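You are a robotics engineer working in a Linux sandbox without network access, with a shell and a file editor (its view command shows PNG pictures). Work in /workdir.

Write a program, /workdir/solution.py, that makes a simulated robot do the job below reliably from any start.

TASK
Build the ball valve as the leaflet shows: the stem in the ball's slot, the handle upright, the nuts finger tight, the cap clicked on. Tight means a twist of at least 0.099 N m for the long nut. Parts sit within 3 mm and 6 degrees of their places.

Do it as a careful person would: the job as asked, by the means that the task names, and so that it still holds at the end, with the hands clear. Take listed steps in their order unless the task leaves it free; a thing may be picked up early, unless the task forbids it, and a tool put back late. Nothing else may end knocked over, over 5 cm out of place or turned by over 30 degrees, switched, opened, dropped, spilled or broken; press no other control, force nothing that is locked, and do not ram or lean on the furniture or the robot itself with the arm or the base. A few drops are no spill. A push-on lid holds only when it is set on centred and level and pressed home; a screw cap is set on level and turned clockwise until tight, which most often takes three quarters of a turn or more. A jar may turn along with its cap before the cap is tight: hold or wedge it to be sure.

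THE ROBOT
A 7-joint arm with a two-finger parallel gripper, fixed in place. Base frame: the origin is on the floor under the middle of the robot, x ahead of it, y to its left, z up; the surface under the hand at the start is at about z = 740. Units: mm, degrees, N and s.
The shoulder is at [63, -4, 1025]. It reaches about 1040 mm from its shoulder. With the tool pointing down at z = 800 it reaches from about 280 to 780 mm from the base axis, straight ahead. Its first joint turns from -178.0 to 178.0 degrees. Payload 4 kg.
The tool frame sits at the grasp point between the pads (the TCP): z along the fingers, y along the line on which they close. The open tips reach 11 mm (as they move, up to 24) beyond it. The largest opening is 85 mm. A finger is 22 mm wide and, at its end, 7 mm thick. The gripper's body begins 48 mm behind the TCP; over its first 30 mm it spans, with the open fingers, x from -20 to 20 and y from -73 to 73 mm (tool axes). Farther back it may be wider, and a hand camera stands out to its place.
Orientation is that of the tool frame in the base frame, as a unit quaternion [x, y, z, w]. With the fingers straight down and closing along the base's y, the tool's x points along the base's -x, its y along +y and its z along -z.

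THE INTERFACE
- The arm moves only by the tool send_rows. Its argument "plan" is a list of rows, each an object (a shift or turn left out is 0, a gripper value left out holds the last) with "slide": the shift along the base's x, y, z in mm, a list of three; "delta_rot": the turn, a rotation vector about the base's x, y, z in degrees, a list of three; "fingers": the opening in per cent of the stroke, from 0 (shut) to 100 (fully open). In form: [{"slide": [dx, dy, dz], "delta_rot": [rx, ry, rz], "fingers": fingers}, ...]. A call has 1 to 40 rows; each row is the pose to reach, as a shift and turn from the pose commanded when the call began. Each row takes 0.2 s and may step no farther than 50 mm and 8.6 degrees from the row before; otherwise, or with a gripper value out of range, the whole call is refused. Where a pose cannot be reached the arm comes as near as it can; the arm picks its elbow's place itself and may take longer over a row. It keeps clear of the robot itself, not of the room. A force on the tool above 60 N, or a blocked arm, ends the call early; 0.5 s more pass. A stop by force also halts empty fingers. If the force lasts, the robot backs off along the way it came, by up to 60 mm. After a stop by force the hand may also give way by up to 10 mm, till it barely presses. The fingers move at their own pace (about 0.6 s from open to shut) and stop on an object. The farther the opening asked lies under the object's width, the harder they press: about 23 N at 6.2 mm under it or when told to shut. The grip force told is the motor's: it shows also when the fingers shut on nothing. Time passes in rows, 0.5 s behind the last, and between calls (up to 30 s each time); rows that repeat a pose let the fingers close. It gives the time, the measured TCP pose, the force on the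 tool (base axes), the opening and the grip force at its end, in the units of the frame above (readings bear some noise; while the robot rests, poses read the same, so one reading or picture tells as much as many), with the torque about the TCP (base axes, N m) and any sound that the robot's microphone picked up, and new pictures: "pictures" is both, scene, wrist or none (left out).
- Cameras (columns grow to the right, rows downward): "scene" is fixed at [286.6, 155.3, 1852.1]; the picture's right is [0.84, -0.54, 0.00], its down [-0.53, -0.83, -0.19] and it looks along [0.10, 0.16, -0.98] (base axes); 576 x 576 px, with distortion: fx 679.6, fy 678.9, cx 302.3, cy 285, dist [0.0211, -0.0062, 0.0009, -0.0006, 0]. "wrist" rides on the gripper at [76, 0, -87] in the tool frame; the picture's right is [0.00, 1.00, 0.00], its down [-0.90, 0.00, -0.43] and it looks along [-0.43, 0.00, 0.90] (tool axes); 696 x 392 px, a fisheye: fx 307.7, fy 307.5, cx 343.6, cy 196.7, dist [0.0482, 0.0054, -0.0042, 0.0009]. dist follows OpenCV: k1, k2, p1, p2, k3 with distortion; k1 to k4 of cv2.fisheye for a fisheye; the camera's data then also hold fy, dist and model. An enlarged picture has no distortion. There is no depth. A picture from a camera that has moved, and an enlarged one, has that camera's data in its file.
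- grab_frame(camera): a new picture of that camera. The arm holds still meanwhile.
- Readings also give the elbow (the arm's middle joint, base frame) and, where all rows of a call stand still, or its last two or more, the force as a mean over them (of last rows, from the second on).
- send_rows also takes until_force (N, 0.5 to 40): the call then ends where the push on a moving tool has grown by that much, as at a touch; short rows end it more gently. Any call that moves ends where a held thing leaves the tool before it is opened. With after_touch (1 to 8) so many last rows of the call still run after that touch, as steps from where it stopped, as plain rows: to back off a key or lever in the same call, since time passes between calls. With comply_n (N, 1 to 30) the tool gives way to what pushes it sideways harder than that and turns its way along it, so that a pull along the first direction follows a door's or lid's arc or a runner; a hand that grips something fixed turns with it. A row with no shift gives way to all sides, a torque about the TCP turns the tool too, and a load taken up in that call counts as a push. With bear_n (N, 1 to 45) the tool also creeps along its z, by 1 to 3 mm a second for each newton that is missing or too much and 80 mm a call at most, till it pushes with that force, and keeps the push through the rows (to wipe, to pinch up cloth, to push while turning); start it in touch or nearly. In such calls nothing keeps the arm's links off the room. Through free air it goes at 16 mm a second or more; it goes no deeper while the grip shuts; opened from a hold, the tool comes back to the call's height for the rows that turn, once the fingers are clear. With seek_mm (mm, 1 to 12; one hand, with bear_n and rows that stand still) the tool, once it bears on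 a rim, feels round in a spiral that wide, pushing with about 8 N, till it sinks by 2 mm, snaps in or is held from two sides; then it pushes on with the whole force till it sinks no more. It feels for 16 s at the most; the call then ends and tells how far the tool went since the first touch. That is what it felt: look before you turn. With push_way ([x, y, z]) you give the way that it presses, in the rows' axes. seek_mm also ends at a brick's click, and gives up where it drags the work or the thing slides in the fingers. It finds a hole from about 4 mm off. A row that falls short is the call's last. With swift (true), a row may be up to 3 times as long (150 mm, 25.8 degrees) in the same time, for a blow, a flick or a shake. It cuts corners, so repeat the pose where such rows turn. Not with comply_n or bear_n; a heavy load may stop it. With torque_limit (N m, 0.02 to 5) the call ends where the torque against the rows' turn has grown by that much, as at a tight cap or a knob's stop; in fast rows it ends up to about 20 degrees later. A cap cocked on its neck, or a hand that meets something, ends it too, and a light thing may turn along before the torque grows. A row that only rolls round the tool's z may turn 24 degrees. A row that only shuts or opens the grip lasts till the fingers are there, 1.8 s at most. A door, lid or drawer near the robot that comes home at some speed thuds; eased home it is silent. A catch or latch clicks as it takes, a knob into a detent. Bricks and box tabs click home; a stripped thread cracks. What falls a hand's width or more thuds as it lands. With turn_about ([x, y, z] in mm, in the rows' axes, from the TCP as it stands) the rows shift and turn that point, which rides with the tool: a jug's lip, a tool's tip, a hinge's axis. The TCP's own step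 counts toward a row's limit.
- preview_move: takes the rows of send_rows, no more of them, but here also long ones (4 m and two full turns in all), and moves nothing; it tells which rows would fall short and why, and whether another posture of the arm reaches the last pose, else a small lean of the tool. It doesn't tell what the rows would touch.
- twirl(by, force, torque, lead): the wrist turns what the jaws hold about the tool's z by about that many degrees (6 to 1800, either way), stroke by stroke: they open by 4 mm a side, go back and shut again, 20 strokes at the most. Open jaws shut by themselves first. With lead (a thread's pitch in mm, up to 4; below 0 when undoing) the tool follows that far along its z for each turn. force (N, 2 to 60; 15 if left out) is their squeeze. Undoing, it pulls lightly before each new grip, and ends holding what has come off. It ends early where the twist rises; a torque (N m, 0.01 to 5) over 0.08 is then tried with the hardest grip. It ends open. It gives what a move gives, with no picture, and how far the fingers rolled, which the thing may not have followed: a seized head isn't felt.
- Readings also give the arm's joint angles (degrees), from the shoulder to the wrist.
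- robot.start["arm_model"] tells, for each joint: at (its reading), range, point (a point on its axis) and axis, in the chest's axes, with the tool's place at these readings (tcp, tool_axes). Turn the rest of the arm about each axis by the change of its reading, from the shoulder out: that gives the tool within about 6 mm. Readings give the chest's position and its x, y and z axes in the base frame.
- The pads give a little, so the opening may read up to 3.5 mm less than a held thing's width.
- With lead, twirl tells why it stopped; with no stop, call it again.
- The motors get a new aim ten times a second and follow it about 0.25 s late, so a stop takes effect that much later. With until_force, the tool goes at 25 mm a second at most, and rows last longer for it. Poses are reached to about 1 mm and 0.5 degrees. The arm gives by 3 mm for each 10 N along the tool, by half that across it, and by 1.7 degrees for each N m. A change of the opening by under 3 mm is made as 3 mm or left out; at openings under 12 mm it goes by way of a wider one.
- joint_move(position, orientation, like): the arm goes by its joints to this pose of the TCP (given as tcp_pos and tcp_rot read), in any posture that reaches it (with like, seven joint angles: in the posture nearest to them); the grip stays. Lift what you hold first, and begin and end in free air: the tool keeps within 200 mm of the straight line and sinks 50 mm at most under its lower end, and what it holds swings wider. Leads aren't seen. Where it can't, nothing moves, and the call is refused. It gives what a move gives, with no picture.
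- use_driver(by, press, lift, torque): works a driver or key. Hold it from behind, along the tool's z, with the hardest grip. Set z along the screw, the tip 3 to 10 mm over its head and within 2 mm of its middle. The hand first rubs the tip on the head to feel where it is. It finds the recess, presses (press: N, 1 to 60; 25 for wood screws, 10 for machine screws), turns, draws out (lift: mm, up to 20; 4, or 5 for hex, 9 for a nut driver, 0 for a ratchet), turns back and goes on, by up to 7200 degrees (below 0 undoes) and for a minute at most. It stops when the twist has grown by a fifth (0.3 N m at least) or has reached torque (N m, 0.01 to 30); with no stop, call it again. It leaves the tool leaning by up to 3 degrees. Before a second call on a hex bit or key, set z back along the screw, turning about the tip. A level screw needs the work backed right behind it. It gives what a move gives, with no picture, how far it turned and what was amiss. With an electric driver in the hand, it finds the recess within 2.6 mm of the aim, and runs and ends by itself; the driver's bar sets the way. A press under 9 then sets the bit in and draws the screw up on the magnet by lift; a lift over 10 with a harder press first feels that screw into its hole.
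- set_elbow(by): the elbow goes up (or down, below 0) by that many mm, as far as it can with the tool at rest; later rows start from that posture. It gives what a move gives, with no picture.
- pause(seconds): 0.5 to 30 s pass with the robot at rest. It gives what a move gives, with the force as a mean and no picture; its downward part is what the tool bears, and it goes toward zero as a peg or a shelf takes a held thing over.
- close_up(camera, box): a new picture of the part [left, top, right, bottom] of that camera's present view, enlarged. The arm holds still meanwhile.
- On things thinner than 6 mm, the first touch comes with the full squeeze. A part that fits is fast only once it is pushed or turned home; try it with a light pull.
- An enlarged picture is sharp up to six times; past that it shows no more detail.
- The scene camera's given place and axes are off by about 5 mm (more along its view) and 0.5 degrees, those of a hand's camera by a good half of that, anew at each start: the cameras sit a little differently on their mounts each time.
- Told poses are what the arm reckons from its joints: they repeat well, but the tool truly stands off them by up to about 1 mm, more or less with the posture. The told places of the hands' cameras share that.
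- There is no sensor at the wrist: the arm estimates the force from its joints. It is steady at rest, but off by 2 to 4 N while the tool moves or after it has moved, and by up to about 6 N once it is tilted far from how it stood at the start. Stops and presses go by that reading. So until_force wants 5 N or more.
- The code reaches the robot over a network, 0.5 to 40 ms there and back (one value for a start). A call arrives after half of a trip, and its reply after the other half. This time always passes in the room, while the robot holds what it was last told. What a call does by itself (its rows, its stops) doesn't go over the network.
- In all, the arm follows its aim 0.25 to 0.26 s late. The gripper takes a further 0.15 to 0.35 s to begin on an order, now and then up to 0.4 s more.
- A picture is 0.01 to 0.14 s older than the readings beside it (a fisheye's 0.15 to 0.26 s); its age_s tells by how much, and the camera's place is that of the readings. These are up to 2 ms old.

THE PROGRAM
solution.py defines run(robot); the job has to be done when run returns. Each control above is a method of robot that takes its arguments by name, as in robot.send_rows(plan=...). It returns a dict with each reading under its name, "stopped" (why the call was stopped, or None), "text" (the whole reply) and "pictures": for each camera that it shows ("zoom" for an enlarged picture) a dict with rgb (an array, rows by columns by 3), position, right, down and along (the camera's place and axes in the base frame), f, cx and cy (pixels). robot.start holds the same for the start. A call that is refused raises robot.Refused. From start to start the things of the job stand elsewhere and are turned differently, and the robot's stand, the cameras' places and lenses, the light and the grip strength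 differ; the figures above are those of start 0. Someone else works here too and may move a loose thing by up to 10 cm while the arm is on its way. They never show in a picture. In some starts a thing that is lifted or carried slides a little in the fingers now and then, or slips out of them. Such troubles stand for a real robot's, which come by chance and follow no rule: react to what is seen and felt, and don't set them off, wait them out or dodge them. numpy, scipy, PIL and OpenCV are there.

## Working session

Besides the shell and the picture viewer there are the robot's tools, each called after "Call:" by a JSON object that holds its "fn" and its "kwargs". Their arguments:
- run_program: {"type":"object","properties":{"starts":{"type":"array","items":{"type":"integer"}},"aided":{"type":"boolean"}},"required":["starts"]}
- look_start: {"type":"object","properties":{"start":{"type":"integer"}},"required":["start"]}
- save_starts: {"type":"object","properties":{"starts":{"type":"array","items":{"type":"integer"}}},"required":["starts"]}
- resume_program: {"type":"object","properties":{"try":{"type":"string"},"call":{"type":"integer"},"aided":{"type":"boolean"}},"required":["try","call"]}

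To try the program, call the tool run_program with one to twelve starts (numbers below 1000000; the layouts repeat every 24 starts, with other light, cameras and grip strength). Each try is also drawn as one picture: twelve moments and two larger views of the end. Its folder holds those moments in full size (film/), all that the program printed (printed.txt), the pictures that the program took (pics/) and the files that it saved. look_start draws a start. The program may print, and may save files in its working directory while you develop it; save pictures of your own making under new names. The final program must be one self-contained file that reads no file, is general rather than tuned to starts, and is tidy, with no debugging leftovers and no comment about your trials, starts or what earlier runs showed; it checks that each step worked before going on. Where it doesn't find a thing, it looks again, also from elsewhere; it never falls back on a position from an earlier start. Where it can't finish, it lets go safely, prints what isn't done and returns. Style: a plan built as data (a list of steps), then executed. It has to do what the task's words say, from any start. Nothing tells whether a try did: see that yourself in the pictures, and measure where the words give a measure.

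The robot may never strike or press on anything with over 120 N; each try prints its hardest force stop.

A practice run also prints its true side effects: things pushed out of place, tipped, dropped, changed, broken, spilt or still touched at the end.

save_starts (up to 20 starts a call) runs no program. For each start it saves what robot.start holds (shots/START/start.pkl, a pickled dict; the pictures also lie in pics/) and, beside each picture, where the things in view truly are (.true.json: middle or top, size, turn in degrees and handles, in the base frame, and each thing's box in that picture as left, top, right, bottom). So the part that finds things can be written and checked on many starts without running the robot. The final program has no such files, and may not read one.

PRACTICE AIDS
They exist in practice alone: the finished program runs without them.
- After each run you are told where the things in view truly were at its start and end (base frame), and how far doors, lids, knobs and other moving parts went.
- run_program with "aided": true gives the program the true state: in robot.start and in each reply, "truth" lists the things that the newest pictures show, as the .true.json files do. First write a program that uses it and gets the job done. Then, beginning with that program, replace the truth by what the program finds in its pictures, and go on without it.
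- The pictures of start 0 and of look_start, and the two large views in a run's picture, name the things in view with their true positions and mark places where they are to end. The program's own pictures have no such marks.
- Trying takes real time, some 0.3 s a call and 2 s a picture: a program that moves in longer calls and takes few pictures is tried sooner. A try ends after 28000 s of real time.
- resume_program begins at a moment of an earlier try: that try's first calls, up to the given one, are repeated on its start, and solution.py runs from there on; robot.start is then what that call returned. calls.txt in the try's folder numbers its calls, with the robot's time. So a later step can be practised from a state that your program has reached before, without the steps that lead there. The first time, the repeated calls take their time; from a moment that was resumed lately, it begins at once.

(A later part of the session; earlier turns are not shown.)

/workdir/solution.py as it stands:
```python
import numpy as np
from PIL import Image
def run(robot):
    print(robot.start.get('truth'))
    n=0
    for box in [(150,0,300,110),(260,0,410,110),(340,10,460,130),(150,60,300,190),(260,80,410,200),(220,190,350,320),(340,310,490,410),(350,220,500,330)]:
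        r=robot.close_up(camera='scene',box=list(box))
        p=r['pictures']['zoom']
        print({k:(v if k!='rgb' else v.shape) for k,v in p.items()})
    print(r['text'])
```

```bash
cd /workdir; ls -R runs | head -60; cat > /workdir/mont.py <<'E'
import sys
from PIL import Image, ImageDraw
def mont(files,out,cols=3,scale=1.0):
    ims=[Image.open(f).convert('RGB') for f in files]
    ims=[i.resize((int(i.width*scale),int(i.height*scale)),Image.LANCZOS) if scale!=1 else i for i in ims]
    w=max(i.width for i in ims);h=max(i.height for i in ims)
    rows=(len(ims)+cols-1)//cols
    m=Image.new('RGB',(w*cols,h*rows))
    for k,i in enumerate(ims):
        m.paste(i,((k%cols)*w,(k//cols)*h)); ImageDraw.Draw(m).text(((k%cols)*w+3,(k//cols)*h+3),files[k].split('/')[-1],fill=(255,0,255))
    m.save(out)
if __name__=='__main__':
    mont(sys.argv[4:],sys.argv[1],int(sys.argv[2]),float(sys.argv[3]))
E
python3 mont.py /tmp/a.png 3 1 runs/003_start4/pics/*zoom*.png
```

```text
runs:
003_start4

runs/003_start4:
calls.txt
film
film.png
pics
printed.txt
solution.py

runs/003_start4/film:
00_0s.png
01_0s.png
02_0s.png
03_0s.png
04_0s.png
05_0s.png
06_0s.png
07_0s.png
08_0s.png
09_0s.png
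10_0s.png
11_0s.png

runs/003_start4/pics:
000_scene.json
000_scene.png
000_wrist.json
000_wrist.png
001_zoom.json
001_zoom.png
002_zoom.json
002_zoom.png
003_zoom.json
003_zoom.png
004_zoom.json
004_zoom.png
005_zoom.json
005_zoom.png
006_zoom.json
006_zoom.png
007_zoom.json
007_zoom.png
008_zoom.json
008_zoom.png
```

View /tmp/a.png

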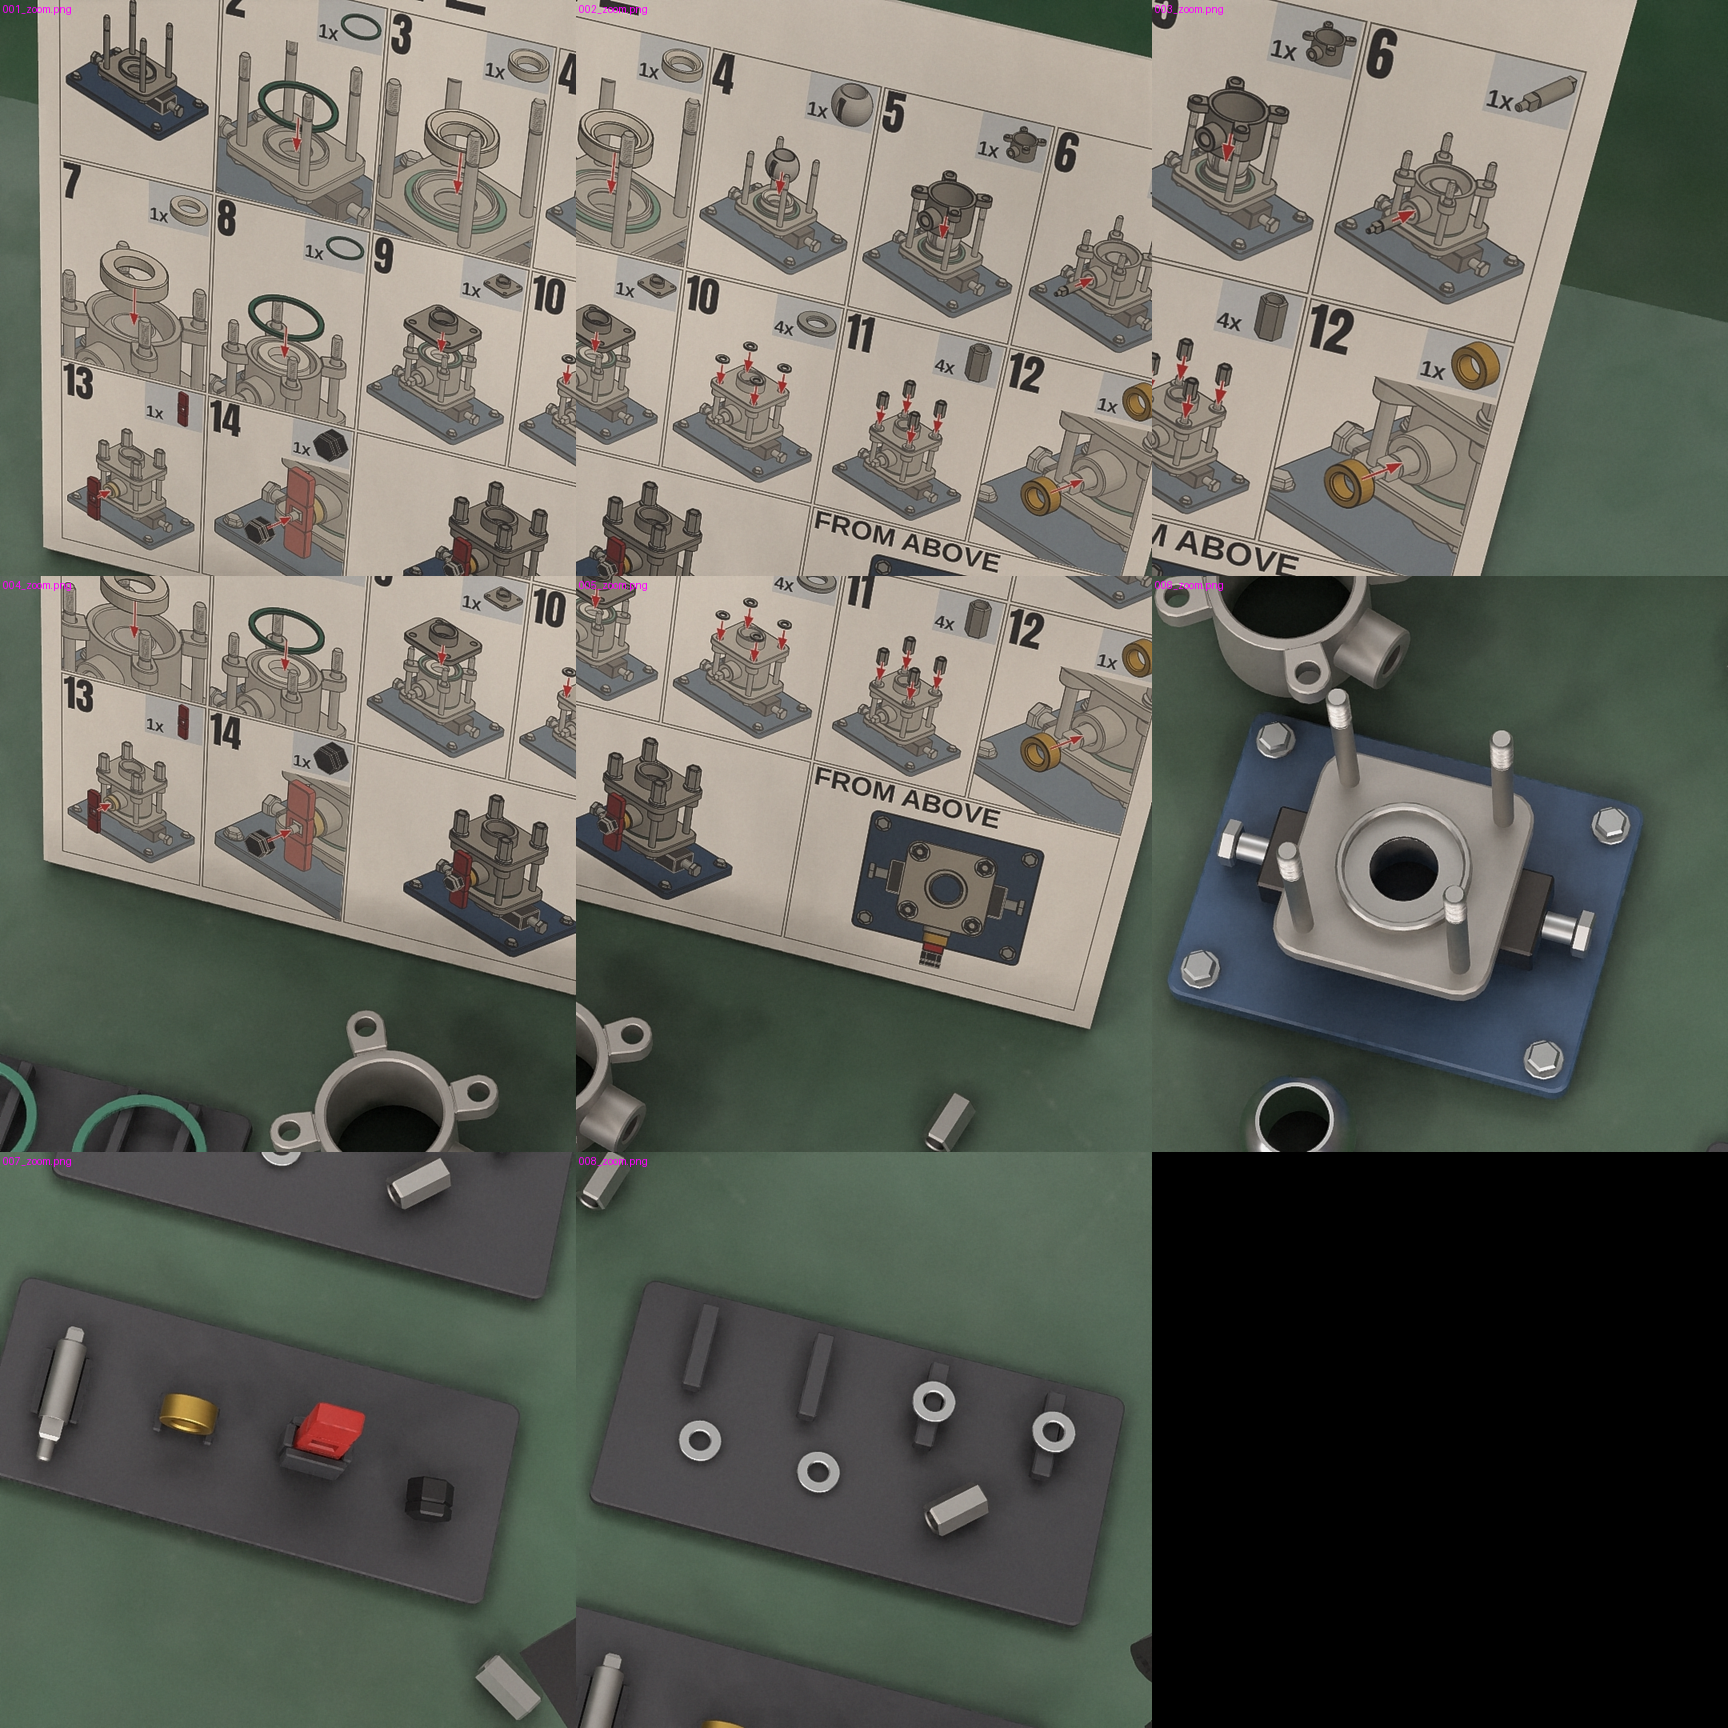

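```bash
cd /workdir; python3 -c "
import json, numpy as np
names=set()
for i in range(24):
    T={}
    for c in ['scene','wrist']:
        for t in json.load(open(f'shots/{i}/pics/000_{c}.true.json'))['things']:
            T[(t['name'],tuple(t['centre']))]=t; names.add((t['name'],tuple(t['size'])))
    st=[t for t in T.values() if t['name']=='valve stem'][0]
    a=np.radians(st['yaw']);R=np.array([[np.cos(a),np.sin(a)],[-np.sin(a),np.cos(a)]])
    s=f'{i}: stem {st[\"centre\"][:2]} y{st[\"yaw\"]:.0f} | '
    for t in T.values():
        if t is st: continue
        p=R@(np.array(t['centre'][:2])-st['centre'][:2])
        s+=f'{t[\"name\"].split()[-1][:4]}({p[0]:.0f},{p[1]:.0f},{t[\"centre\"][2]:.0f};{t[\"tilt\"]}) '
    print(s)
print(sorted(names))
"
```

```text
0: stem [472.0, 250.0] y-45 | seal(-326,165,755;0) seal(-411,166,755;0) seat(-220,-1,746;0) seat(-299,47,745;180) ball(-276,-83,756;0) body(-53,-104,763;0) end(-447,-81,755;0) wash(16,167,747;0) wash(53,169,755;0) wash(122,129,747;0) wash(74,129,747;0) ring(52,4,757;90) hand(104,5,781;90) nut(233,199,746;90) nut(-110,200,746;90) 
1: stem [482.0, 166.0] y-41 | seal(-337,191,755;0) seal(-414,196,755;0) seat(-223,243,746;0) seat(-339,97,745;180) ball(-520,119,756;0) body(-135,-21,763;0) end(-395,-35,755;0) wash(-6,122,747;0) wash(62,143,747;0) wash(99,165,755;0) wash(148,162,755;0) ring(36,5,757;90) hand(88,1,781;90) nut(-280,136,746;90) nut(170,-79,746;90) 
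2: stem [436.0, 214.0] y-45 | seal(-333,165,755;0) seal(-412,165,755;0) seat(-243,-62,746;0) seat(-391,91,745;180) ball(-515,134,756;0) body(-296,49,763;0) end(-412,-70,755;0) wash(4,170,755;0) wash(11,129,747;0) wash(119,160,747;0) wash(66,168,747;0) ring(52,6,757;90) hand(104,5,781;90) nut(-227,216,746;90) nut(-38,-11,750;74) 
3: stem [436.0, 356.0] y-45 | seal(-327,160,755;0) seal(-412,164,755;0) seat(-115,212,746;0) seat(-357,26,745;180) ball(-368,-47,756;0) body(-213,-69,763;0) end(-492,0,755;0) wash(4,170,755;0) wash(106,126,747;0) wash(86,163,747;0) wash(136,168,747;0) ring(53,5,757;90) hand(104,5,781;90) nut(72,72,746;90) nut(252,40,746;90) 
4: stem [366.0, 285.0] y-45 | seal(-334,167,755;0) seal(-412,164,755;0) seat(-113,-92,746;0) seat(-322,78,745;180) ball(-169,6,756;0) body(-227,202,763;0) end(-292,-39,755;0) wash(12,129,747;0) wash(63,129,747;0) wash(103,170,755;0) wash(154,170,755;0) ring(52,5,757;90) hand(104,5,781;90) nut(234,193,746;90) nut(122,127,752;90) 
5: stem [401.0, 320.0] y-45 | seal(-326,163,755;0) seal(-412,165,755;0) seat(-339,230,746;0) seat(-383,61,745;180) ball(-228,191,756;0) body(-295,35,763;0) end(-462,-37,755;0) wash(-1,137,747;0) wash(66,150,747;0) wash(117,138,747;0) wash(153,170,755;0) ring(52,5,757;90) hand(104,5,781;90) nut(-43,-1,746;90) nut(218,139,746;90) 
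6: stem [410.0, -207.0] y-90 | seal(-324,169,755;0) seal(-411,165,755;0) seat(-341,-66,746;0) seat(-409,87,745;180) ball(-285,36,756;0) body(-100,-81,763;0) end(-495,-66,755;0) wash(3,170,755;0) wash(67,148,747;0) wash(103,152,753;46) wash(153,170,755;0) ring(52,5,757;90) hand(104,5,781;90) nut(-121,226,746;90) nut(-22,63,746;90) 
7: stem [450.0, 202.0] y-45 | seal(-351,163,755;0) seal(-430,164,755;0) seat(-226,-34,746;0) seat(-305,-13,745;180) ball(-317,91,756;0) body(-103,-35,763;0) end(-467,-33,755;0) wash(-15,169,755;0) wash(23,142,747;0) wash(-9,122,747;0) wash(135,169,755;0) ring(34,4,757;90) hand(86,4,781;90) nut(-9,-108,746;90) nut(203,-6,746;90) 
8: stem [366.0, 285.0] y-45 | seal(-326,170,755;0) seal(-412,164,755;0) seat(-177,211,746;0) seat(-431,88,745;180) ball(-293,-56,756;0) body(-553,38,763;0) end(-556,184,755;0) wash(15,132,747;0) wash(52,170,755;0) wash(118,144,747;0) wash(153,170,755;0) ring(52,5,757;90) hand(104,5,781;90) nut(-138,-12,746;90) nut(-77,-83,746;90) 
9: stem [410.0, -57.0] y-90 | seal(-333,165,755;0) seal(-411,165,755;0) seat(-259,187,746;0) seat(-344,94,745;180) ball(-466,-101,756;0) body(-557,0,763;0) end(-367,-25,755;0) wash(61,126,747;0) wash(35,160,747;0) wash(100,125,747;0) wash(152,158,755;0) ring(52,5,757;90) hand(104,5,781;90) nut(50,255,746;90) nut(-216,16,746;90) 
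10: stem [472.0, 250.0] y-45 | seal(-333,165,755;0) seal(-412,161,755;0) seat(-494,153,746;0) seat(-392,46,745;180) ball(-220,-59,756;0) body(-296,45,763;0) end(-523,-20,755;0) wash(26,124,747;0) wash(70,135,747;0) wash(129,131,747;0) wash(153,170,755;0) ring(52,4,757;90) hand(104,5,781;90) nut(67,-112,746;90) nut(-149,-50,746;90) 
11: stem [472.0, 250.0] y-45 | seal(-332,173,755;0) seal(-419,175,755;0) seat(-310,41,746;0) seat(-399,45,745;180) ball(-530,-88,756;0) body(-105,-59,763;0) end(-416,-71,755;0) wash(17,164,747;0) wash(83,122,747;0) wash(54,171,755;0) wash(139,167,747;0) ring(52,4,757;90) hand(104,5,781;90) nut(-240,14,746;90) nut(84,-35,752;90) 
12: stem [410.0, -57.0] y-90 | seal(-333,165,755;0) seal(-414,165,755;0) seat(-194,231,746;0) seat(-429,88,745;180) ball(-372,359,756;0) body(-256,11,763;0) end(-100,-102,755;0) wash(1,156,755;1) wash(67,172,747;0) wash(58,120,747;0) wash(118,137,747;0) ring(52,5,757;90) hand(104,5,781;90) nut(-280,112,746;90) nut(-11,-68,746;90) 
13: stem [400.0, -123.0] y-93 | seal(-354,162,755;0) seal(-436,152,755;0) seat(-55,-54,746;0) seat(-402,22,745;180) ball(-205,-21,756;0) body(-329,-66,763;0) end(-500,64,755;0) wash(-6,160,747;0) wash(28,182,755;0) wash(49,143,747;0) wash(112,159,747;0) ring(35,17,757;90) hand(87,20,781;90) nut(-334,67,746;90) nut(270,33,746;90) 
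14: stem [474.0, 321.0] y-45 | seal(-334,163,755;0) seal(-412,163,755;0) seat(-146,-22,746;0) seat(-364,54,745;180) ball(-523,5,756;0) body(-251,-66,763;0) end(-402,-44,755;0) wash(39,131,747;0) wash(81,120,747;0) wash(93,161,752;37) wash(137,147,747;0) ring(51,3,757;90) hand(103,3,781;90) nut(218,-21,746;90) nut(-98,-110,746;90) 
15: stem [472.0, 250.0] y-45 | seal(-333,165,755;0) seal(-414,159,755;0) seat(-151,-70,746;0) seat(-405,35,745;180) ball(-462,309,756;0) body(-260,23,763;0) end(-426,-66,755;0) wash(2,166,755;0) wash(108,120,747;0) wash(54,139,747;0) wash(120,153,747;0) ring(52,4,757;90) hand(104,5,781;90) nut(-189,211,746;90) nut(194,47,746;90) 
16: stem [401.0, 250.0] y-45 | seal(-334,160,755;0) seal(-416,161,755;0) seat(-69,226,746;0) seat(-378,20,745;180) ball(-240,-94,756;0) body(-117,-72,763;0) end(-473,18,755;0) wash(3,170,755;0) wash(108,124,747;0) wash(144,122,747;0) wash(153,170,755;0) ring(52,4,757;90) hand(104,5,781;90) nut(58,129,752;90) nut(-35,31,750;109) 
17: stem [550.0, -76.0] y-89 | seal(-343,176,755;0) seal(-428,175,755;0) seat(-573,228,746;0) seat(-403,82,745;180) ball(-557,19,756;0) body(-352,-19,763;0) end(-462,-8,755;0) wash(-14,146,747;0) wash(38,180,755;0) wash(87,179,755;0) wash(123,180,747;0) ring(33,14,757;90) hand(85,14,781;90) nut(-68,240,746;90) nut(-112,-33,746;90) 
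18: stem [357.0, -439.0] y-135 | seal(-334,162,755;0) seal(-417,156,755;0) seat(-261,152,746;0) seat(-392,66,745;180) ball(-305,13,756;0) body(-139,-39,763;0) end(-559,72,755;0) wash(59,120,747;0) wash(52,167,755;0) wash(136,127,747;0) wash(83,158,747;0) ring(52,2,757;90) hand(103,2,781;90) nut(232,151,746;90) nut(255,-42,746;90) 
19: stem [366.0, 356.0] y-45 | seal(-333,165,755;0) seal(-410,167,755;0) seat(-296,233,746;0) seat(-398,-12,745;180) ball(-288,-32,756;0) body(-492,-45,763;0) end(-185,-33,755;0) wash(14,117,747;0) wash(80,132,747;0) wash(141,137,747;0) wash(153,170,755;0) ring(52,5,757;90) hand(104,5,781;90) nut(238,193,746;90) nut(-301,65,746;90) 
20: stem [436.0, 214.0] y-45 | seal(-333,165,755;0) seal(-419,172,755;0) seat(-305,-49,746;0) seat(-338,45,745;180) ball(-501,251,756;0) body(-474,-49,763;0) end(-182,-36,755;0) wash(30,136,747;0) wash(36,173,747;0) wash(67,122,747;0) wash(142,151,751;31) ring(52,6,757;90) hand(104,5,781;90) nut(-98,-23,746;90) nut(232,242,746;90) 
21: stem [366.0, 285.0] y-45 | seal(-337,168,755;0) seal(-412,164,755;0) seat(-573,129,746;0) seat(-384,93,745;180) ball(-112,-47,756;0) body(-338,-47,763;0) end(-532,3,755;0) wash(3,170,755;0) wash(52,170,755;0) wash(118,146,747;0) wash(152,155,755;0) ring(52,5,757;90) hand(104,5,781;90) nut(-37,-51,746;90) nut(-204,-9,746;90) 
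22: stem [542.0, 250.0] y-45 | seal(-328,175,755;0) seal(-416,164,755;0) seat(-113,214,746;0) seat(-348,31,745;180) ball(-275,43,756;0) body(-530,154,763;0) end(-477,-41,755;0) wash(13,153,752;36) wash(76,136,747;0) wash(133,127,747;0) wash(153,170,755;0) ring(53,5,757;90) hand(104,5,781;90) nut(-255,148,746;90) nut(-67,-13,746;90) 
23: stem [401.0, 250.0] y-45 | seal(-333,165,755;0) seal(-411,165,755;0) seat(-25,70,746;0) seat(-342,51,745;180) ball(-424,278,756;0) body(-64,-33,763;0) end(-520,64,755;0) wash(3,170,755;0) wash(65,137,747;0) wash(108,134,747;0) wash(153,170,755;0) ring(52,4,757;90) hand(104,5,781;90) nut(194,95,750;74) nut(234,62,746;90) 
[('ball seat', (41.0, 41.0, 11.0)), ('body seal', (58.0, 58.0, 3.0)), ('centre body', (74.0, 83.0, 46.0)), ('gland ring', (22.0, 22.0, 10.0)), ('long nut', (13.0, 15.0, 24.0)), ('slotted ball', (41.0, 41.0, 32.0)), ('stud washer', (17.0, 17.0, 2.0)), ('upper valve end', (80.0, 80.0, 29.0)), ('valve stem', (12.0, 12.0, 56.0)), ('wing handle', (18.0, 69.0, 8.0))]
```

```bash
mkdir -p /workdir/dev; cd /workdir/dev; cat > base.py <<'E'
import numpy as np, cv2, pickle
from scipy.spatial.transform import Rotation as Rot
np.set_printoptions(precision=2,suppress=True,linewidth=200)
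def down(yaw,tilt=0):
    """tool pointing down; the camera looks along yaw; tilt leans the fingers forward (toward yaw)"""
    return Rot.from_euler('z',yaw,degrees=True)*Rot.from_euler('y',180-tilt,degrees=True)
def project(p,X):
    d=np.atleast_2d(X)-p['position']
    x,y,z=d@p['right'],d@p['down'],d@p['along']
    if p.get('model')=='fisheye':
        r=np.hypot(x,y)+1e-12;t=np.arctan2(r,z);k=p['dist']
        s=t*(1+k[0]*t**2+k[1]*t**4+k[2]*t**6+k[3]*t**8)/r
        u,v=x*s,y*s
    else:
        u,v=x/z,y/z
        if 'dist' in p:
            k=p['dist'];r2=u*u+v*v;g=1+k[0]*r2+k[1]*r2**2+k[4]*r2**3
            u,v=u*g+2*k[2]*u*v+k[3]*(r2+2*u*u),v*g+k[2]*(r2+2*v*v)+2*k[3]*u*v
    return np.stack([p['cx']+p['f']*u,p['cy']+p.get('fy',p['f'])*v],-1)
class Arm:
    def __init__(s,robot):
        s.r=robot;s.last=robot.start;s.sync();s.pic=robot.start['pictures'].get('wrist');s.log=[]
    def sync(s):
        s.p=np.array(s.last['tcp_pos'],float);s.R=Rot.from_quat(s.last['tcp_rot'])
    def go(s,p=None,R=None,fingers=None,step=45,turn=8,hold=0,**kw):
        p=s.p if p is None else np.array(p,float);R=s.R if R is None else R
        d=p-s.p;w=(R*s.R.inv()).as_rotvec(degrees=True)
        n=max(1,int(np.ceil(max(np.linalg.norm(d)/step,np.linalg.norm(w)/turn))))
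        rows=[{'slide':list(d*(i+1)/n),'delta_rot':list(w*(i+1)/n)} for i in range(n)]
        rows+= [dict(rows[-1]) for _ in range(hold)]
        if fingers is not None:
            for r in rows:r['fingers']=fingers/85*100
        s.last=s.r.send_rows(plan=rows,**kw)
        if s.last['stopped']: print('STOP',s.last['stopped']);s.sync()
        else: s.p,s.R=p,R
        if 'wrist' in s.last['pictures']: s.pic=s.last['pictures']['wrist']
        return s.last
    def zoom(s,X,half):
        c=project(s.pic,X)[0];h=half/np.linalg.norm(X-s.pic['position'])*308
        r=s.r.close_up(camera='wrist',box=[float(c[0]-h),float(c[1]-h),float(c[0]+h),float(c[1]+h)])
        return r['pictures']['zoom']
CAMP=np.array([76,0,-87.]);CAMA=np.array([-.431,0,.902])
def aim(X,R,dist):
    return np.array(X)-R.apply(CAMP+CAMA*dist)
E
cat > e1.py <<'E'
def run(robot):
    a=Arm(robot);print(robot.start['truth'])
    F=np.array([330,470,790.])
    for yaw in (45,135,45,-45):
        R=down(yaw)
        r=a.go(aim(F,R,230),R,pictures='both')
        print(r['text']);print(np.array(r['tcp_pos'])-a.p)
        z=a.zoom(F,80);print({k:(v if k!='rgb' else v.shape) for k,v in z.items()})
    print({k:v for k,v in r.items() if k not in('pictures','text')})
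E
cat base.py e1.py > ../solution.py
```

```text
(no output)
```

Call:
{"fn": "run_program", "kwargs": {"starts": [4], "aided": true}}

```text
start 4: the program ran to its end; ended at 13 s after 8 calls; force stops 0; side effects: none; picture: runs/004_start4/film.png
truly, at the start (base frame, mm): body seal middle [248.0, 639.0, 755.0], turned -49.0 degrees; body seal middle [191.0, 692.0, 755.0], turned -45.0 degrees; ball seat middle [221.0, 300.0, 746.0], turned -59.0 degrees; ball seat middle [193.0, 568.0, 745.0], turned -73.0 degrees; slotted ball middle [251.0, 409.0, 756.0], turned 147.0 degrees; centre body middle [348.0, 588.0, 763.0], turned 28.0 degrees; upper valve end middle [132.0, 464.0, 755.0], turned -89.0 degrees; stud washer middle [466.0, 368.0, 747.0], turned -26.0 degrees; stud washer middle [502.0, 332.0, 747.0], turned -53.0 degrees; stud washer middle [559.0, 332.0, 755.0], turned -45.0 degrees; stud washer middle [595.0, 296.0, 755.0], turned -48.0 degrees; valve stem middle [366.0, 285.0, 752.0], turned -45.0 degrees; gland ring middle [406.0, 252.0, 757.0], turned -45.0 degrees; wing handle middle [443.0, 215.0, 781.0], turned -45.0 degrees; long nut middle [668.0, 256.0, 746.0], turned 31.0 degrees; long nut middle [542.0, 289.0, 752.0], turned 160.0 degrees
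truly, at the end (base frame, mm): body seal middle [248.0, 639.0, 755.0], turned -49.0 degrees; body seal middle [191.0, 692.0, 755.0], turned -45.0 degrees; ball seat middle [221.0, 300.0, 746.0], turned -59.0 degrees; ball seat middle [193.0, 568.0, 745.0], turned -73.0 degrees; slotted ball middle [251.0, 409.0, 756.0], turned 147.0 degrees; centre body middle [348.0, 588.0, 763.0], turned 28.0 degrees; upper valve end middle [132.0, 464.0, 755.0], turned -89.0 degrees; valve stem middle [366.0, 285.0, 752.0], turned -45.0 degrees; gland ring middle [406.0, 252.0, 757.0], turned -45.0 degrees; wing handle middle [443.0, 215.0, 781.0], turned -45.0 degrees; long nut middle [668.0, 256.0, 746.0], turned 31.0 degrees; long nut middle [493.0, 492.0, 746.0], turned -153.0 degrees; long nut middle [460.0, 99.0, 746.0], turned 135.0 degrees; stem cap middle [472.0, 175.0, 754.0], turned -39.0 degrees; ball valve leaflet middle [493.0, 718.0, 873.0], turned -46.0 degrees
-0.002, 0.002], 'wrist_force': [0.1, 1.9, -1.1], 'torque': [-0.25, 0.05, 0.03], 'opening': 85.2, 'grip_force': 0.0, 'joint angles': [31.6, 61.2, -77.9, 75.5, 59.1, 87.0, 2.2], 'elbow': [376.9, 183.1, 1232.9], "joints allow a turn about the tool's z of": [260.0, -180.0], 'chest position': [0.0, 0.0, 1025.0], 'chest axes': [[1.0, 0.0, 0.0], [0.0, 1.0, 0.0], [0.0, 0.0, 1.0]], 'truth': [{'name': 'body seal', 'centre': [248.0, 639.0, 755.0], 'size': [58.0, 58.0, 3.0], 'yaw': -49.0, 'tilt': 0, 'foot_top_z': [754.0, 757.0]}, {'name': 'body seal', 'centre': [191.0, 692.0, 755.0], 'size': [58.0, 58.0, 3.0], 'yaw': -45.0, 'tilt': 0, 'foot_top_z': [754.0, 757.0]}, {'name': 'ball seat', 'centre': [221.0, 300.0, 746.0], 'size': [41.0, 41.0, 11.0], 'yaw': -59.0, 'tilt': 0, 'foot_top_z': [740.0, 751.0]}, {'name': 'ball seat',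 'centre': [193.0, 568.0, 745.0], 'size': [41.0, 41.0, 11.0], 'yaw': -73.0, 'tilt': 180, 'foot_top_z': [740.0, 751.0]}, {'name': 'slotted ball', 'centre': [251.0, 409.0, 756.0], 'size': [41.0, 41.0, 32.0], 'yaw': 147.0, 'tilt': 0, 'foot_top_z': [740.0, 772.0]}, {'name': 'centre body', 'centre': [348.0, 588.0, 763.0], 'size': [74.0, 83.0, 46.0], 'yaw': 28.0, 'tilt': 0, 'foot_top_z': [740.0, 786.0]}, {'name': 'upper valve end', 'centre': [132.0, 464.0, 755.0], 'size': [80.0, 80.0, 29.0], 'yaw': -89.0, 'tilt': 0, 'foot_top_z': [740.0, 769.0]}, {'name': 'valve stem', 'centre': [366.0, 285.0, 752.0], 'size': [12.0, 12.0, 56.0], 'yaw': -45.0, 'tilt': 90, 'foot_top_z': [746.0, 758.0]}, {'name': 'gland ring', 'centre': [406.0, 252.0, 757.0], 'size': [22.0, 22.0, 10.0], 'yaw': -45.0, 'tilt': 90, 'foot_top_z': [746.0, 768.0]}, {'name': 'wing handle', 'centre': [443.0, 215.0, 781.0], 'size': [18.0, 69.0, 8.0], 'yaw': -45.0, 'tilt': 90, 'foot_top_z': [746.0, 815.0]}, {'name': 'long nut', 'centre': [668.0, 256.0, 746.0], 'size': [13.0, 15.0, 24.0], 'yaw': 31.0, 'tilt': 90, 'foot_top_z': [740.0, 753.0]}, {'name': 'long nut', 'centre': [493.0, 492.0, 746.0], 'size': [13.0, 15.0, 24.0], 'yaw': -153.0, 'tilt': 90, 'foot_top_z': [740.0, 753.0]}, {'name': 'long nut', 'centre': [460.0, 99.0, 746.0], 'size': [13.0, 15.0, 24.0], 'yaw': 135.0, 'tilt': 90, 'foot_top_z': [740.0, 753.0]}, {'name': 'stem cap', 'centre': [472.0, 175.0, 754.0], 'size': [18.0, 16.0, 15.0], 'yaw': -39.0, 'tilt': 90, 'foot_top_z': [746.0, 762.0]}, {'name': 'ball valve leaflet', 'centre': [493.0, 718.0, 873.0], 'size': [420.0, 193.0, 265.0], 'yaw': -46.0, 'tilt': 0, 'foot_top_z': [740.0, 1005.0]}]}
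```

```bash
cd /workdir; grep -v truth runs/004_start4/printed.txt | grep -v "body seal" | cut -c1-400 | head -40; cat runs/004_start4/calls.txt | cut -c1-200; python3 mont.py /tmp/a.png 2 1 runs/004_start4/pics/*zoom*.png runs/004_start4/pics/00[13]_wrist.png
```

```text
t: 3.3
tcp_pos: [314.2, 453.3, 910.7]
tcp_rot: [-0.382, 0.924, 0.0, -0.001]
wrist_force: [-0.8, -1.0, -0.2]
torque: [0.11, -0.14, -0.13]
opening: 85.2
grip_force: 0.1
joint angles: [30.6, 48.7, -58.7, 81.4, 42.0, 73.4, 132.4]
elbow: [332.8, 151.8, 1307.0]
joints allow a turn about the tool's z of: [360.0, -50.0]
chest position: [0.0, 0.0, 1025.0]
chest axes: [[1.0, 0.0, 0.0], [0.0, 1.0, 0.0], [0.0, 0.0, 1.0]]
[ 0.56 -0.34  0.24]
{'position': array([260.8, 399. , 997.6]), 'right': array([-0.71,  0.71, -0.  ]), 'down': array([0.64, 0.64, 0.43]), 'along': array([ 0.3,  0.3, -0.9]), 'f': 928.9, 'cx': 341.6, 'cy': 344.3, 'age_s': 0.231, 'rgb': (696, 696, 3)}
t: 6.9
tcp_pos: [335.4, 453.3, 910.8]
tcp_rot: [0.795, -0.607, 0.0, -0.001]
wrist_force: [0.5, 0.6, -1.2]
torque: [0.0, 0.12, 0.11]
opening: 85.2
grip_force: 0.0
joint angles: [29.6, 84.5, -116.7, 79.1, 89.5, 117.3, 175.2]
elbow: [431.0, 194.0, 1071.0]
out of reach, approached as far as the arm can: row 9 (row 9: joint 6, 7 at its end (1 is at the shoulder); short by 3.0 mm and 7.0 degrees)
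joints allow a turn about the tool's z of: [350.0, 0.0]
chest position: [0.0, 0.0, 1025.0]
chest axes: [[1.0, 0.0, 0.0], [0.0, 1.0, 0.0], [0.0, 0.0, 1.0]]
[-10.96  -0.34   0.34]
{'position': array([356. , 379.2, 997.7]), 'right': array([-0.96, -0.27, -0.  ]), 'down': array([-0.24,  0.87,  0.43]), 'along': array([-0.11,  0.41, -0.9 ]), 'f': 918.0, 'cx': 341.5, 'cy': 365.5, 'age_s': 0.232, 'rgb': (696, 696, 3)}
t: 9.8
tcp_pos: [301.9, 453.5, 910.1]
tcp_rot: [-0.134, 0.991, 0.0, 0.001]
wrist_force: [1.6, 0.8, -1.8]
torque: [-0.1, 0.21, 0.09]
opening: 85.2
grip_force: 0.0
joint angles: [26.3, 68.1, -92.3, 82.8, 68.6, 94.8, 85.0]
elbow: [413.0, 160.9, 1187.9]
joints allow a turn about the tool's z of: [350.0, -90.0]
chest position: [0.0, 0.0, 1025.0]
1 3.3 s send_rows
2 3.3 s close_up
3 6.9 s send_rows
4 6.9 s close_up
5 9.8 s send_rows
6 9.9 s close_up
7 12.8 s send_rows
8 12.9 s close_up
```

View /tmp/a.png

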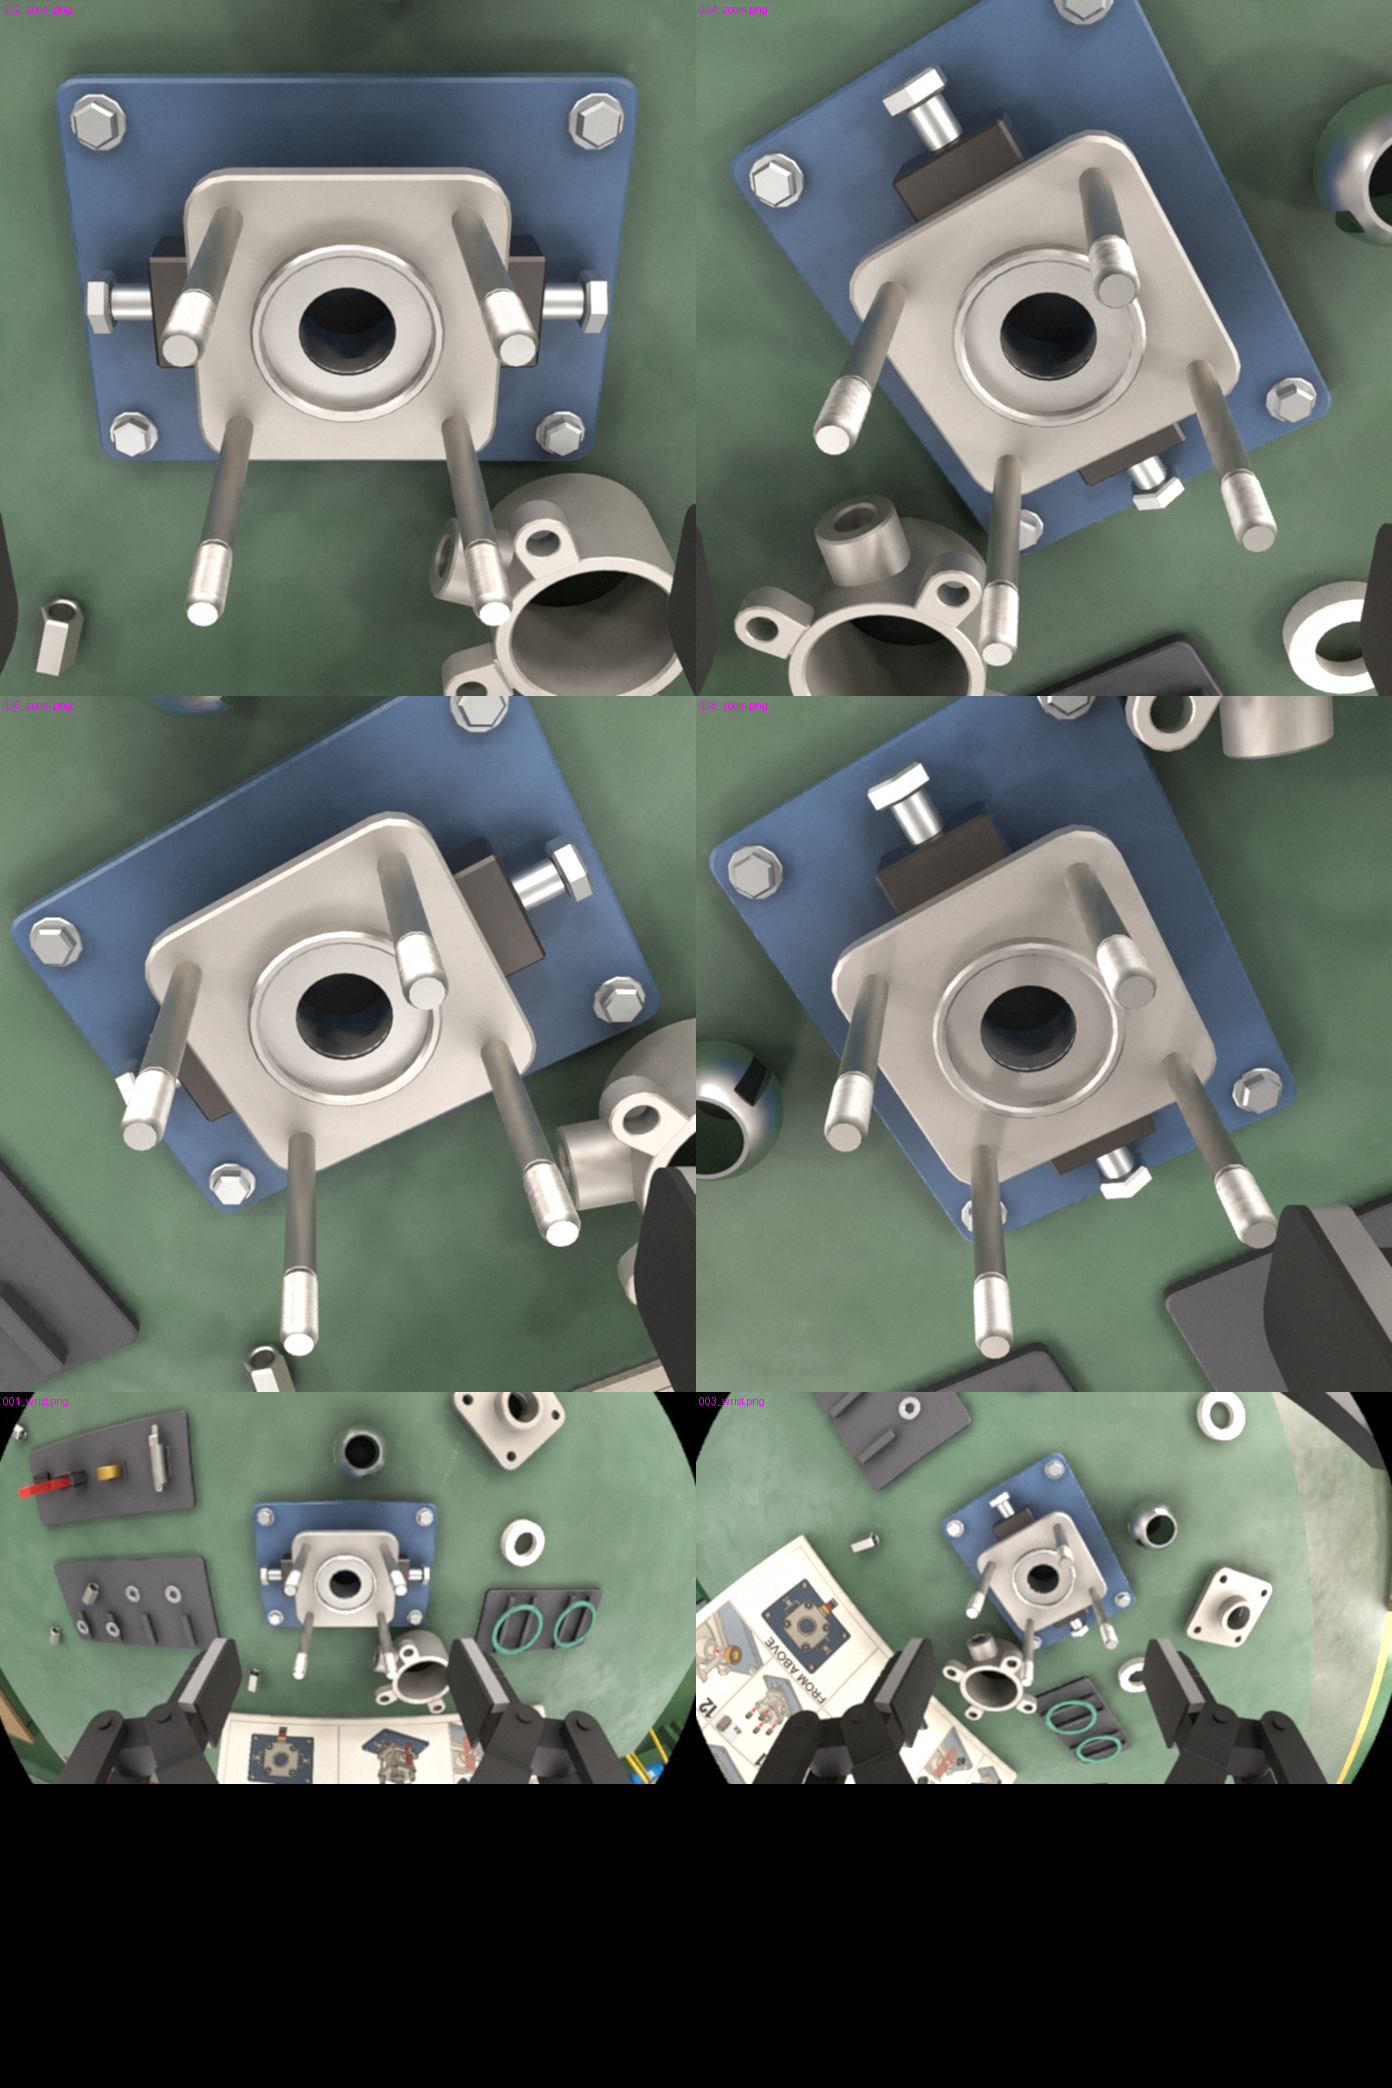

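```bash
cd /workdir/dev; cat > e2.py <<'E'
def run(robot):
    a=Arm(robot);D={}
    def shot(name,X,yaw,tilt,dist,half):
        X=np.array(X,float);R=down(yaw,tilt);p=aim(X,R,dist)
        if np.linalg.norm(p[:2]-a.p[:2])>5 or True:
            a.go([*a.p[:2],max(a.p[2],930)])
            a.go([*p[:2],max(p[2],930)],R)
        r=a.go(p,R,pictures='wrist',hold=2)
        if 'out of' in r['text']: print(name,yaw,'short')
        z=a.zoom(X,half);z['tcp']=r['tcp_pos'];z['rot']=r['tcp_rot'];z['q']=r['joint angles'];z['wide']=r['pictures']['wrist']
        D.setdefault(name,[]).append(z)
    F=[330,466,810]
    for yaw,tilt in ((45,0),(0,-25),(-45,0),(-90,-25),(-135,0),(-180,-25),(-225,0),(-135,-25),(-45,-25),(-45,30),(45,35)): shot('fix',F,yaw,tilt,230,80)
    P={'seatup':([221,300,746],30),'ball':([251,409,756],30),'end':([132,464,755],62),'seatdn':([193,568,745],30),'seal':([248,639,755],45),'body':([348,588,763],60),
       'wash':([559,332,755],28),'nut':([542,289,752],28),'stem':([366,285,752],38),'ring':([406,252,757],28),'handle':([443,215,781],45),'cap':([472,175,754],28)}
    for n,(X,h) in P.items():
        V=((-45,-25),(-45,25),(20,30)) if n not in('stem','ring','handle','cap') else ((-45,-25),(-45,35),(20,35),(-70,0),(-135,30))
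        for yaw,tilt in V: shot(n,X,yaw,tilt,260 if n in('body','seal','ball') and tilt>0 else 200,h)
    pickle.dump(D,open('geo.pkl','wb'))
E
cat base.py e2.py > ../solution.py
```

```text
(no output)
```

Call:
{"fn": "run_program", "kwargs": {"starts": [4]}}

```text
start 4: the program ran to its end; ended at 281 s after 220 calls; force stops 0; side effects: none; picture: runs/005_start4/film.png
truly, at the start (base frame, mm): body seal middle [248.0, 639.0, 755.0], turned -49.0 degrees; body seal middle [191.0, 692.0, 755.0], turned -45.0 degrees; ball seat middle [221.0, 300.0, 746.0], turned -59.0 degrees; ball seat middle [193.0, 568.0, 745.0], turned -73.0 degrees; slotted ball middle [251.0, 409.0, 756.0], turned 147.0 degrees; centre body middle [348.0, 588.0, 763.0], turned 28.0 degrees; upper valve end middle [132.0, 464.0, 755.0], turned -89.0 degrees; stud washer middle [466.0, 368.0, 747.0], turned -26.0 degrees; stud washer middle [502.0, 332.0, 747.0], turned -53.0 degrees; stud washer middle [559.0, 332.0, 755.0], turned -45.0 degrees; stud washer middle [595.0, 296.0, 755.0], turned -48.0 degrees; valve stem middle [366.0, 285.0, 752.0], turned -45.0 degrees; gland ring middle [406.0, 252.0, 757.0], turned -45.0 degrees; wing handle middle [443.0, 215.0, 781.0], turned -45.0 degrees; long nut middle [668.0, 256.0, 746.0], turned 31.0 degrees; long nut middle [542.0, 289.0, 752.0], turned 160.0 degrees
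truly, at the end (base frame, mm): body seal middle [248.0, 639.0, 755.0], turned -49.0 degrees; body seal middle [191.0, 692.0, 755.0], turned -45.0 degrees; ball seat middle [221.0, 300.0, 746.0], turned -59.0 degrees; ball seat middle [193.0, 568.0, 745.0], turned -73.0 degrees; slotted ball middle [251.0, 409.0, 756.0], turned 147.0 degrees; centre body middle [348.0, 588.0, 763.0], turned 28.0 degrees; upper valve end middle [132.0, 464.0, 755.0], turned -89.0 degrees; stud washer middle [466.0, 368.0, 747.0], turned -26.0 degrees; stud washer middle [502.0, 332.0, 747.0], turned -53.0 degrees; stud washer middle [559.0, 332.0, 755.0], turned -45.0 degrees; stud washer middle [595.0, 296.0, 755.0], turned -48.0 degrees; valve stem middle [366.0, 285.0, 752.0], turned -45.0 degrees; gland ring middle [406.0, 252.0, 757.0], turned -45.0 degrees; wing handle middle [443.0, 215.0, 781.0], turned -45.0 degrees; long nut middle [668.0, 256.0, 746.0], turned 31.0 degrees; long nut middle [542.0, 289.0, 752.0], turned 160.0 degrees
```

```bash
ls /workdir/runs/*; 
```

```text
/workdir/runs/003_start4:
calls.txt
film
film.png
pics
printed.txt
solution.py

/workdir/runs/004_start4:
calls.txt
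film
film.png
pics
printed.txt
solution.py

/workdir/runs/005_start4:
calls.txt
film
film.png
geo.pkl
pics
printed.txt
solution.py
```

```bash
cd /workdir; cat runs/005_start4/printed.txt | head; cp runs/005_start4/geo.pkl dev/geo4.pkl; cd dev; cat > dump.py <<'E'
import pickle,sys,os
from PIL import Image
D=pickle.load(open(sys.argv[1],'rb'));os.makedirs('/tmp/g',exist_ok=True)
for n,L in D.items():
    for i,z in enumerate(L): Image.fromarray(z['rgb']).save(f'/tmp/g/{n}{i}.png')
E
python3 dump.py geo4.pkl; cd ..; python3 mont.py /tmp/a.png 3 0.75 /tmp/g/seatup?.png /tmp/g/seatdn?.png /tmp/g/ball?.png; python3 mont.py /tmp/b.png 3 0.75 /tmp/g/end?.png /tmp/g/body?.png /tmp/g/seal?.png
```

```text
(no output)
```

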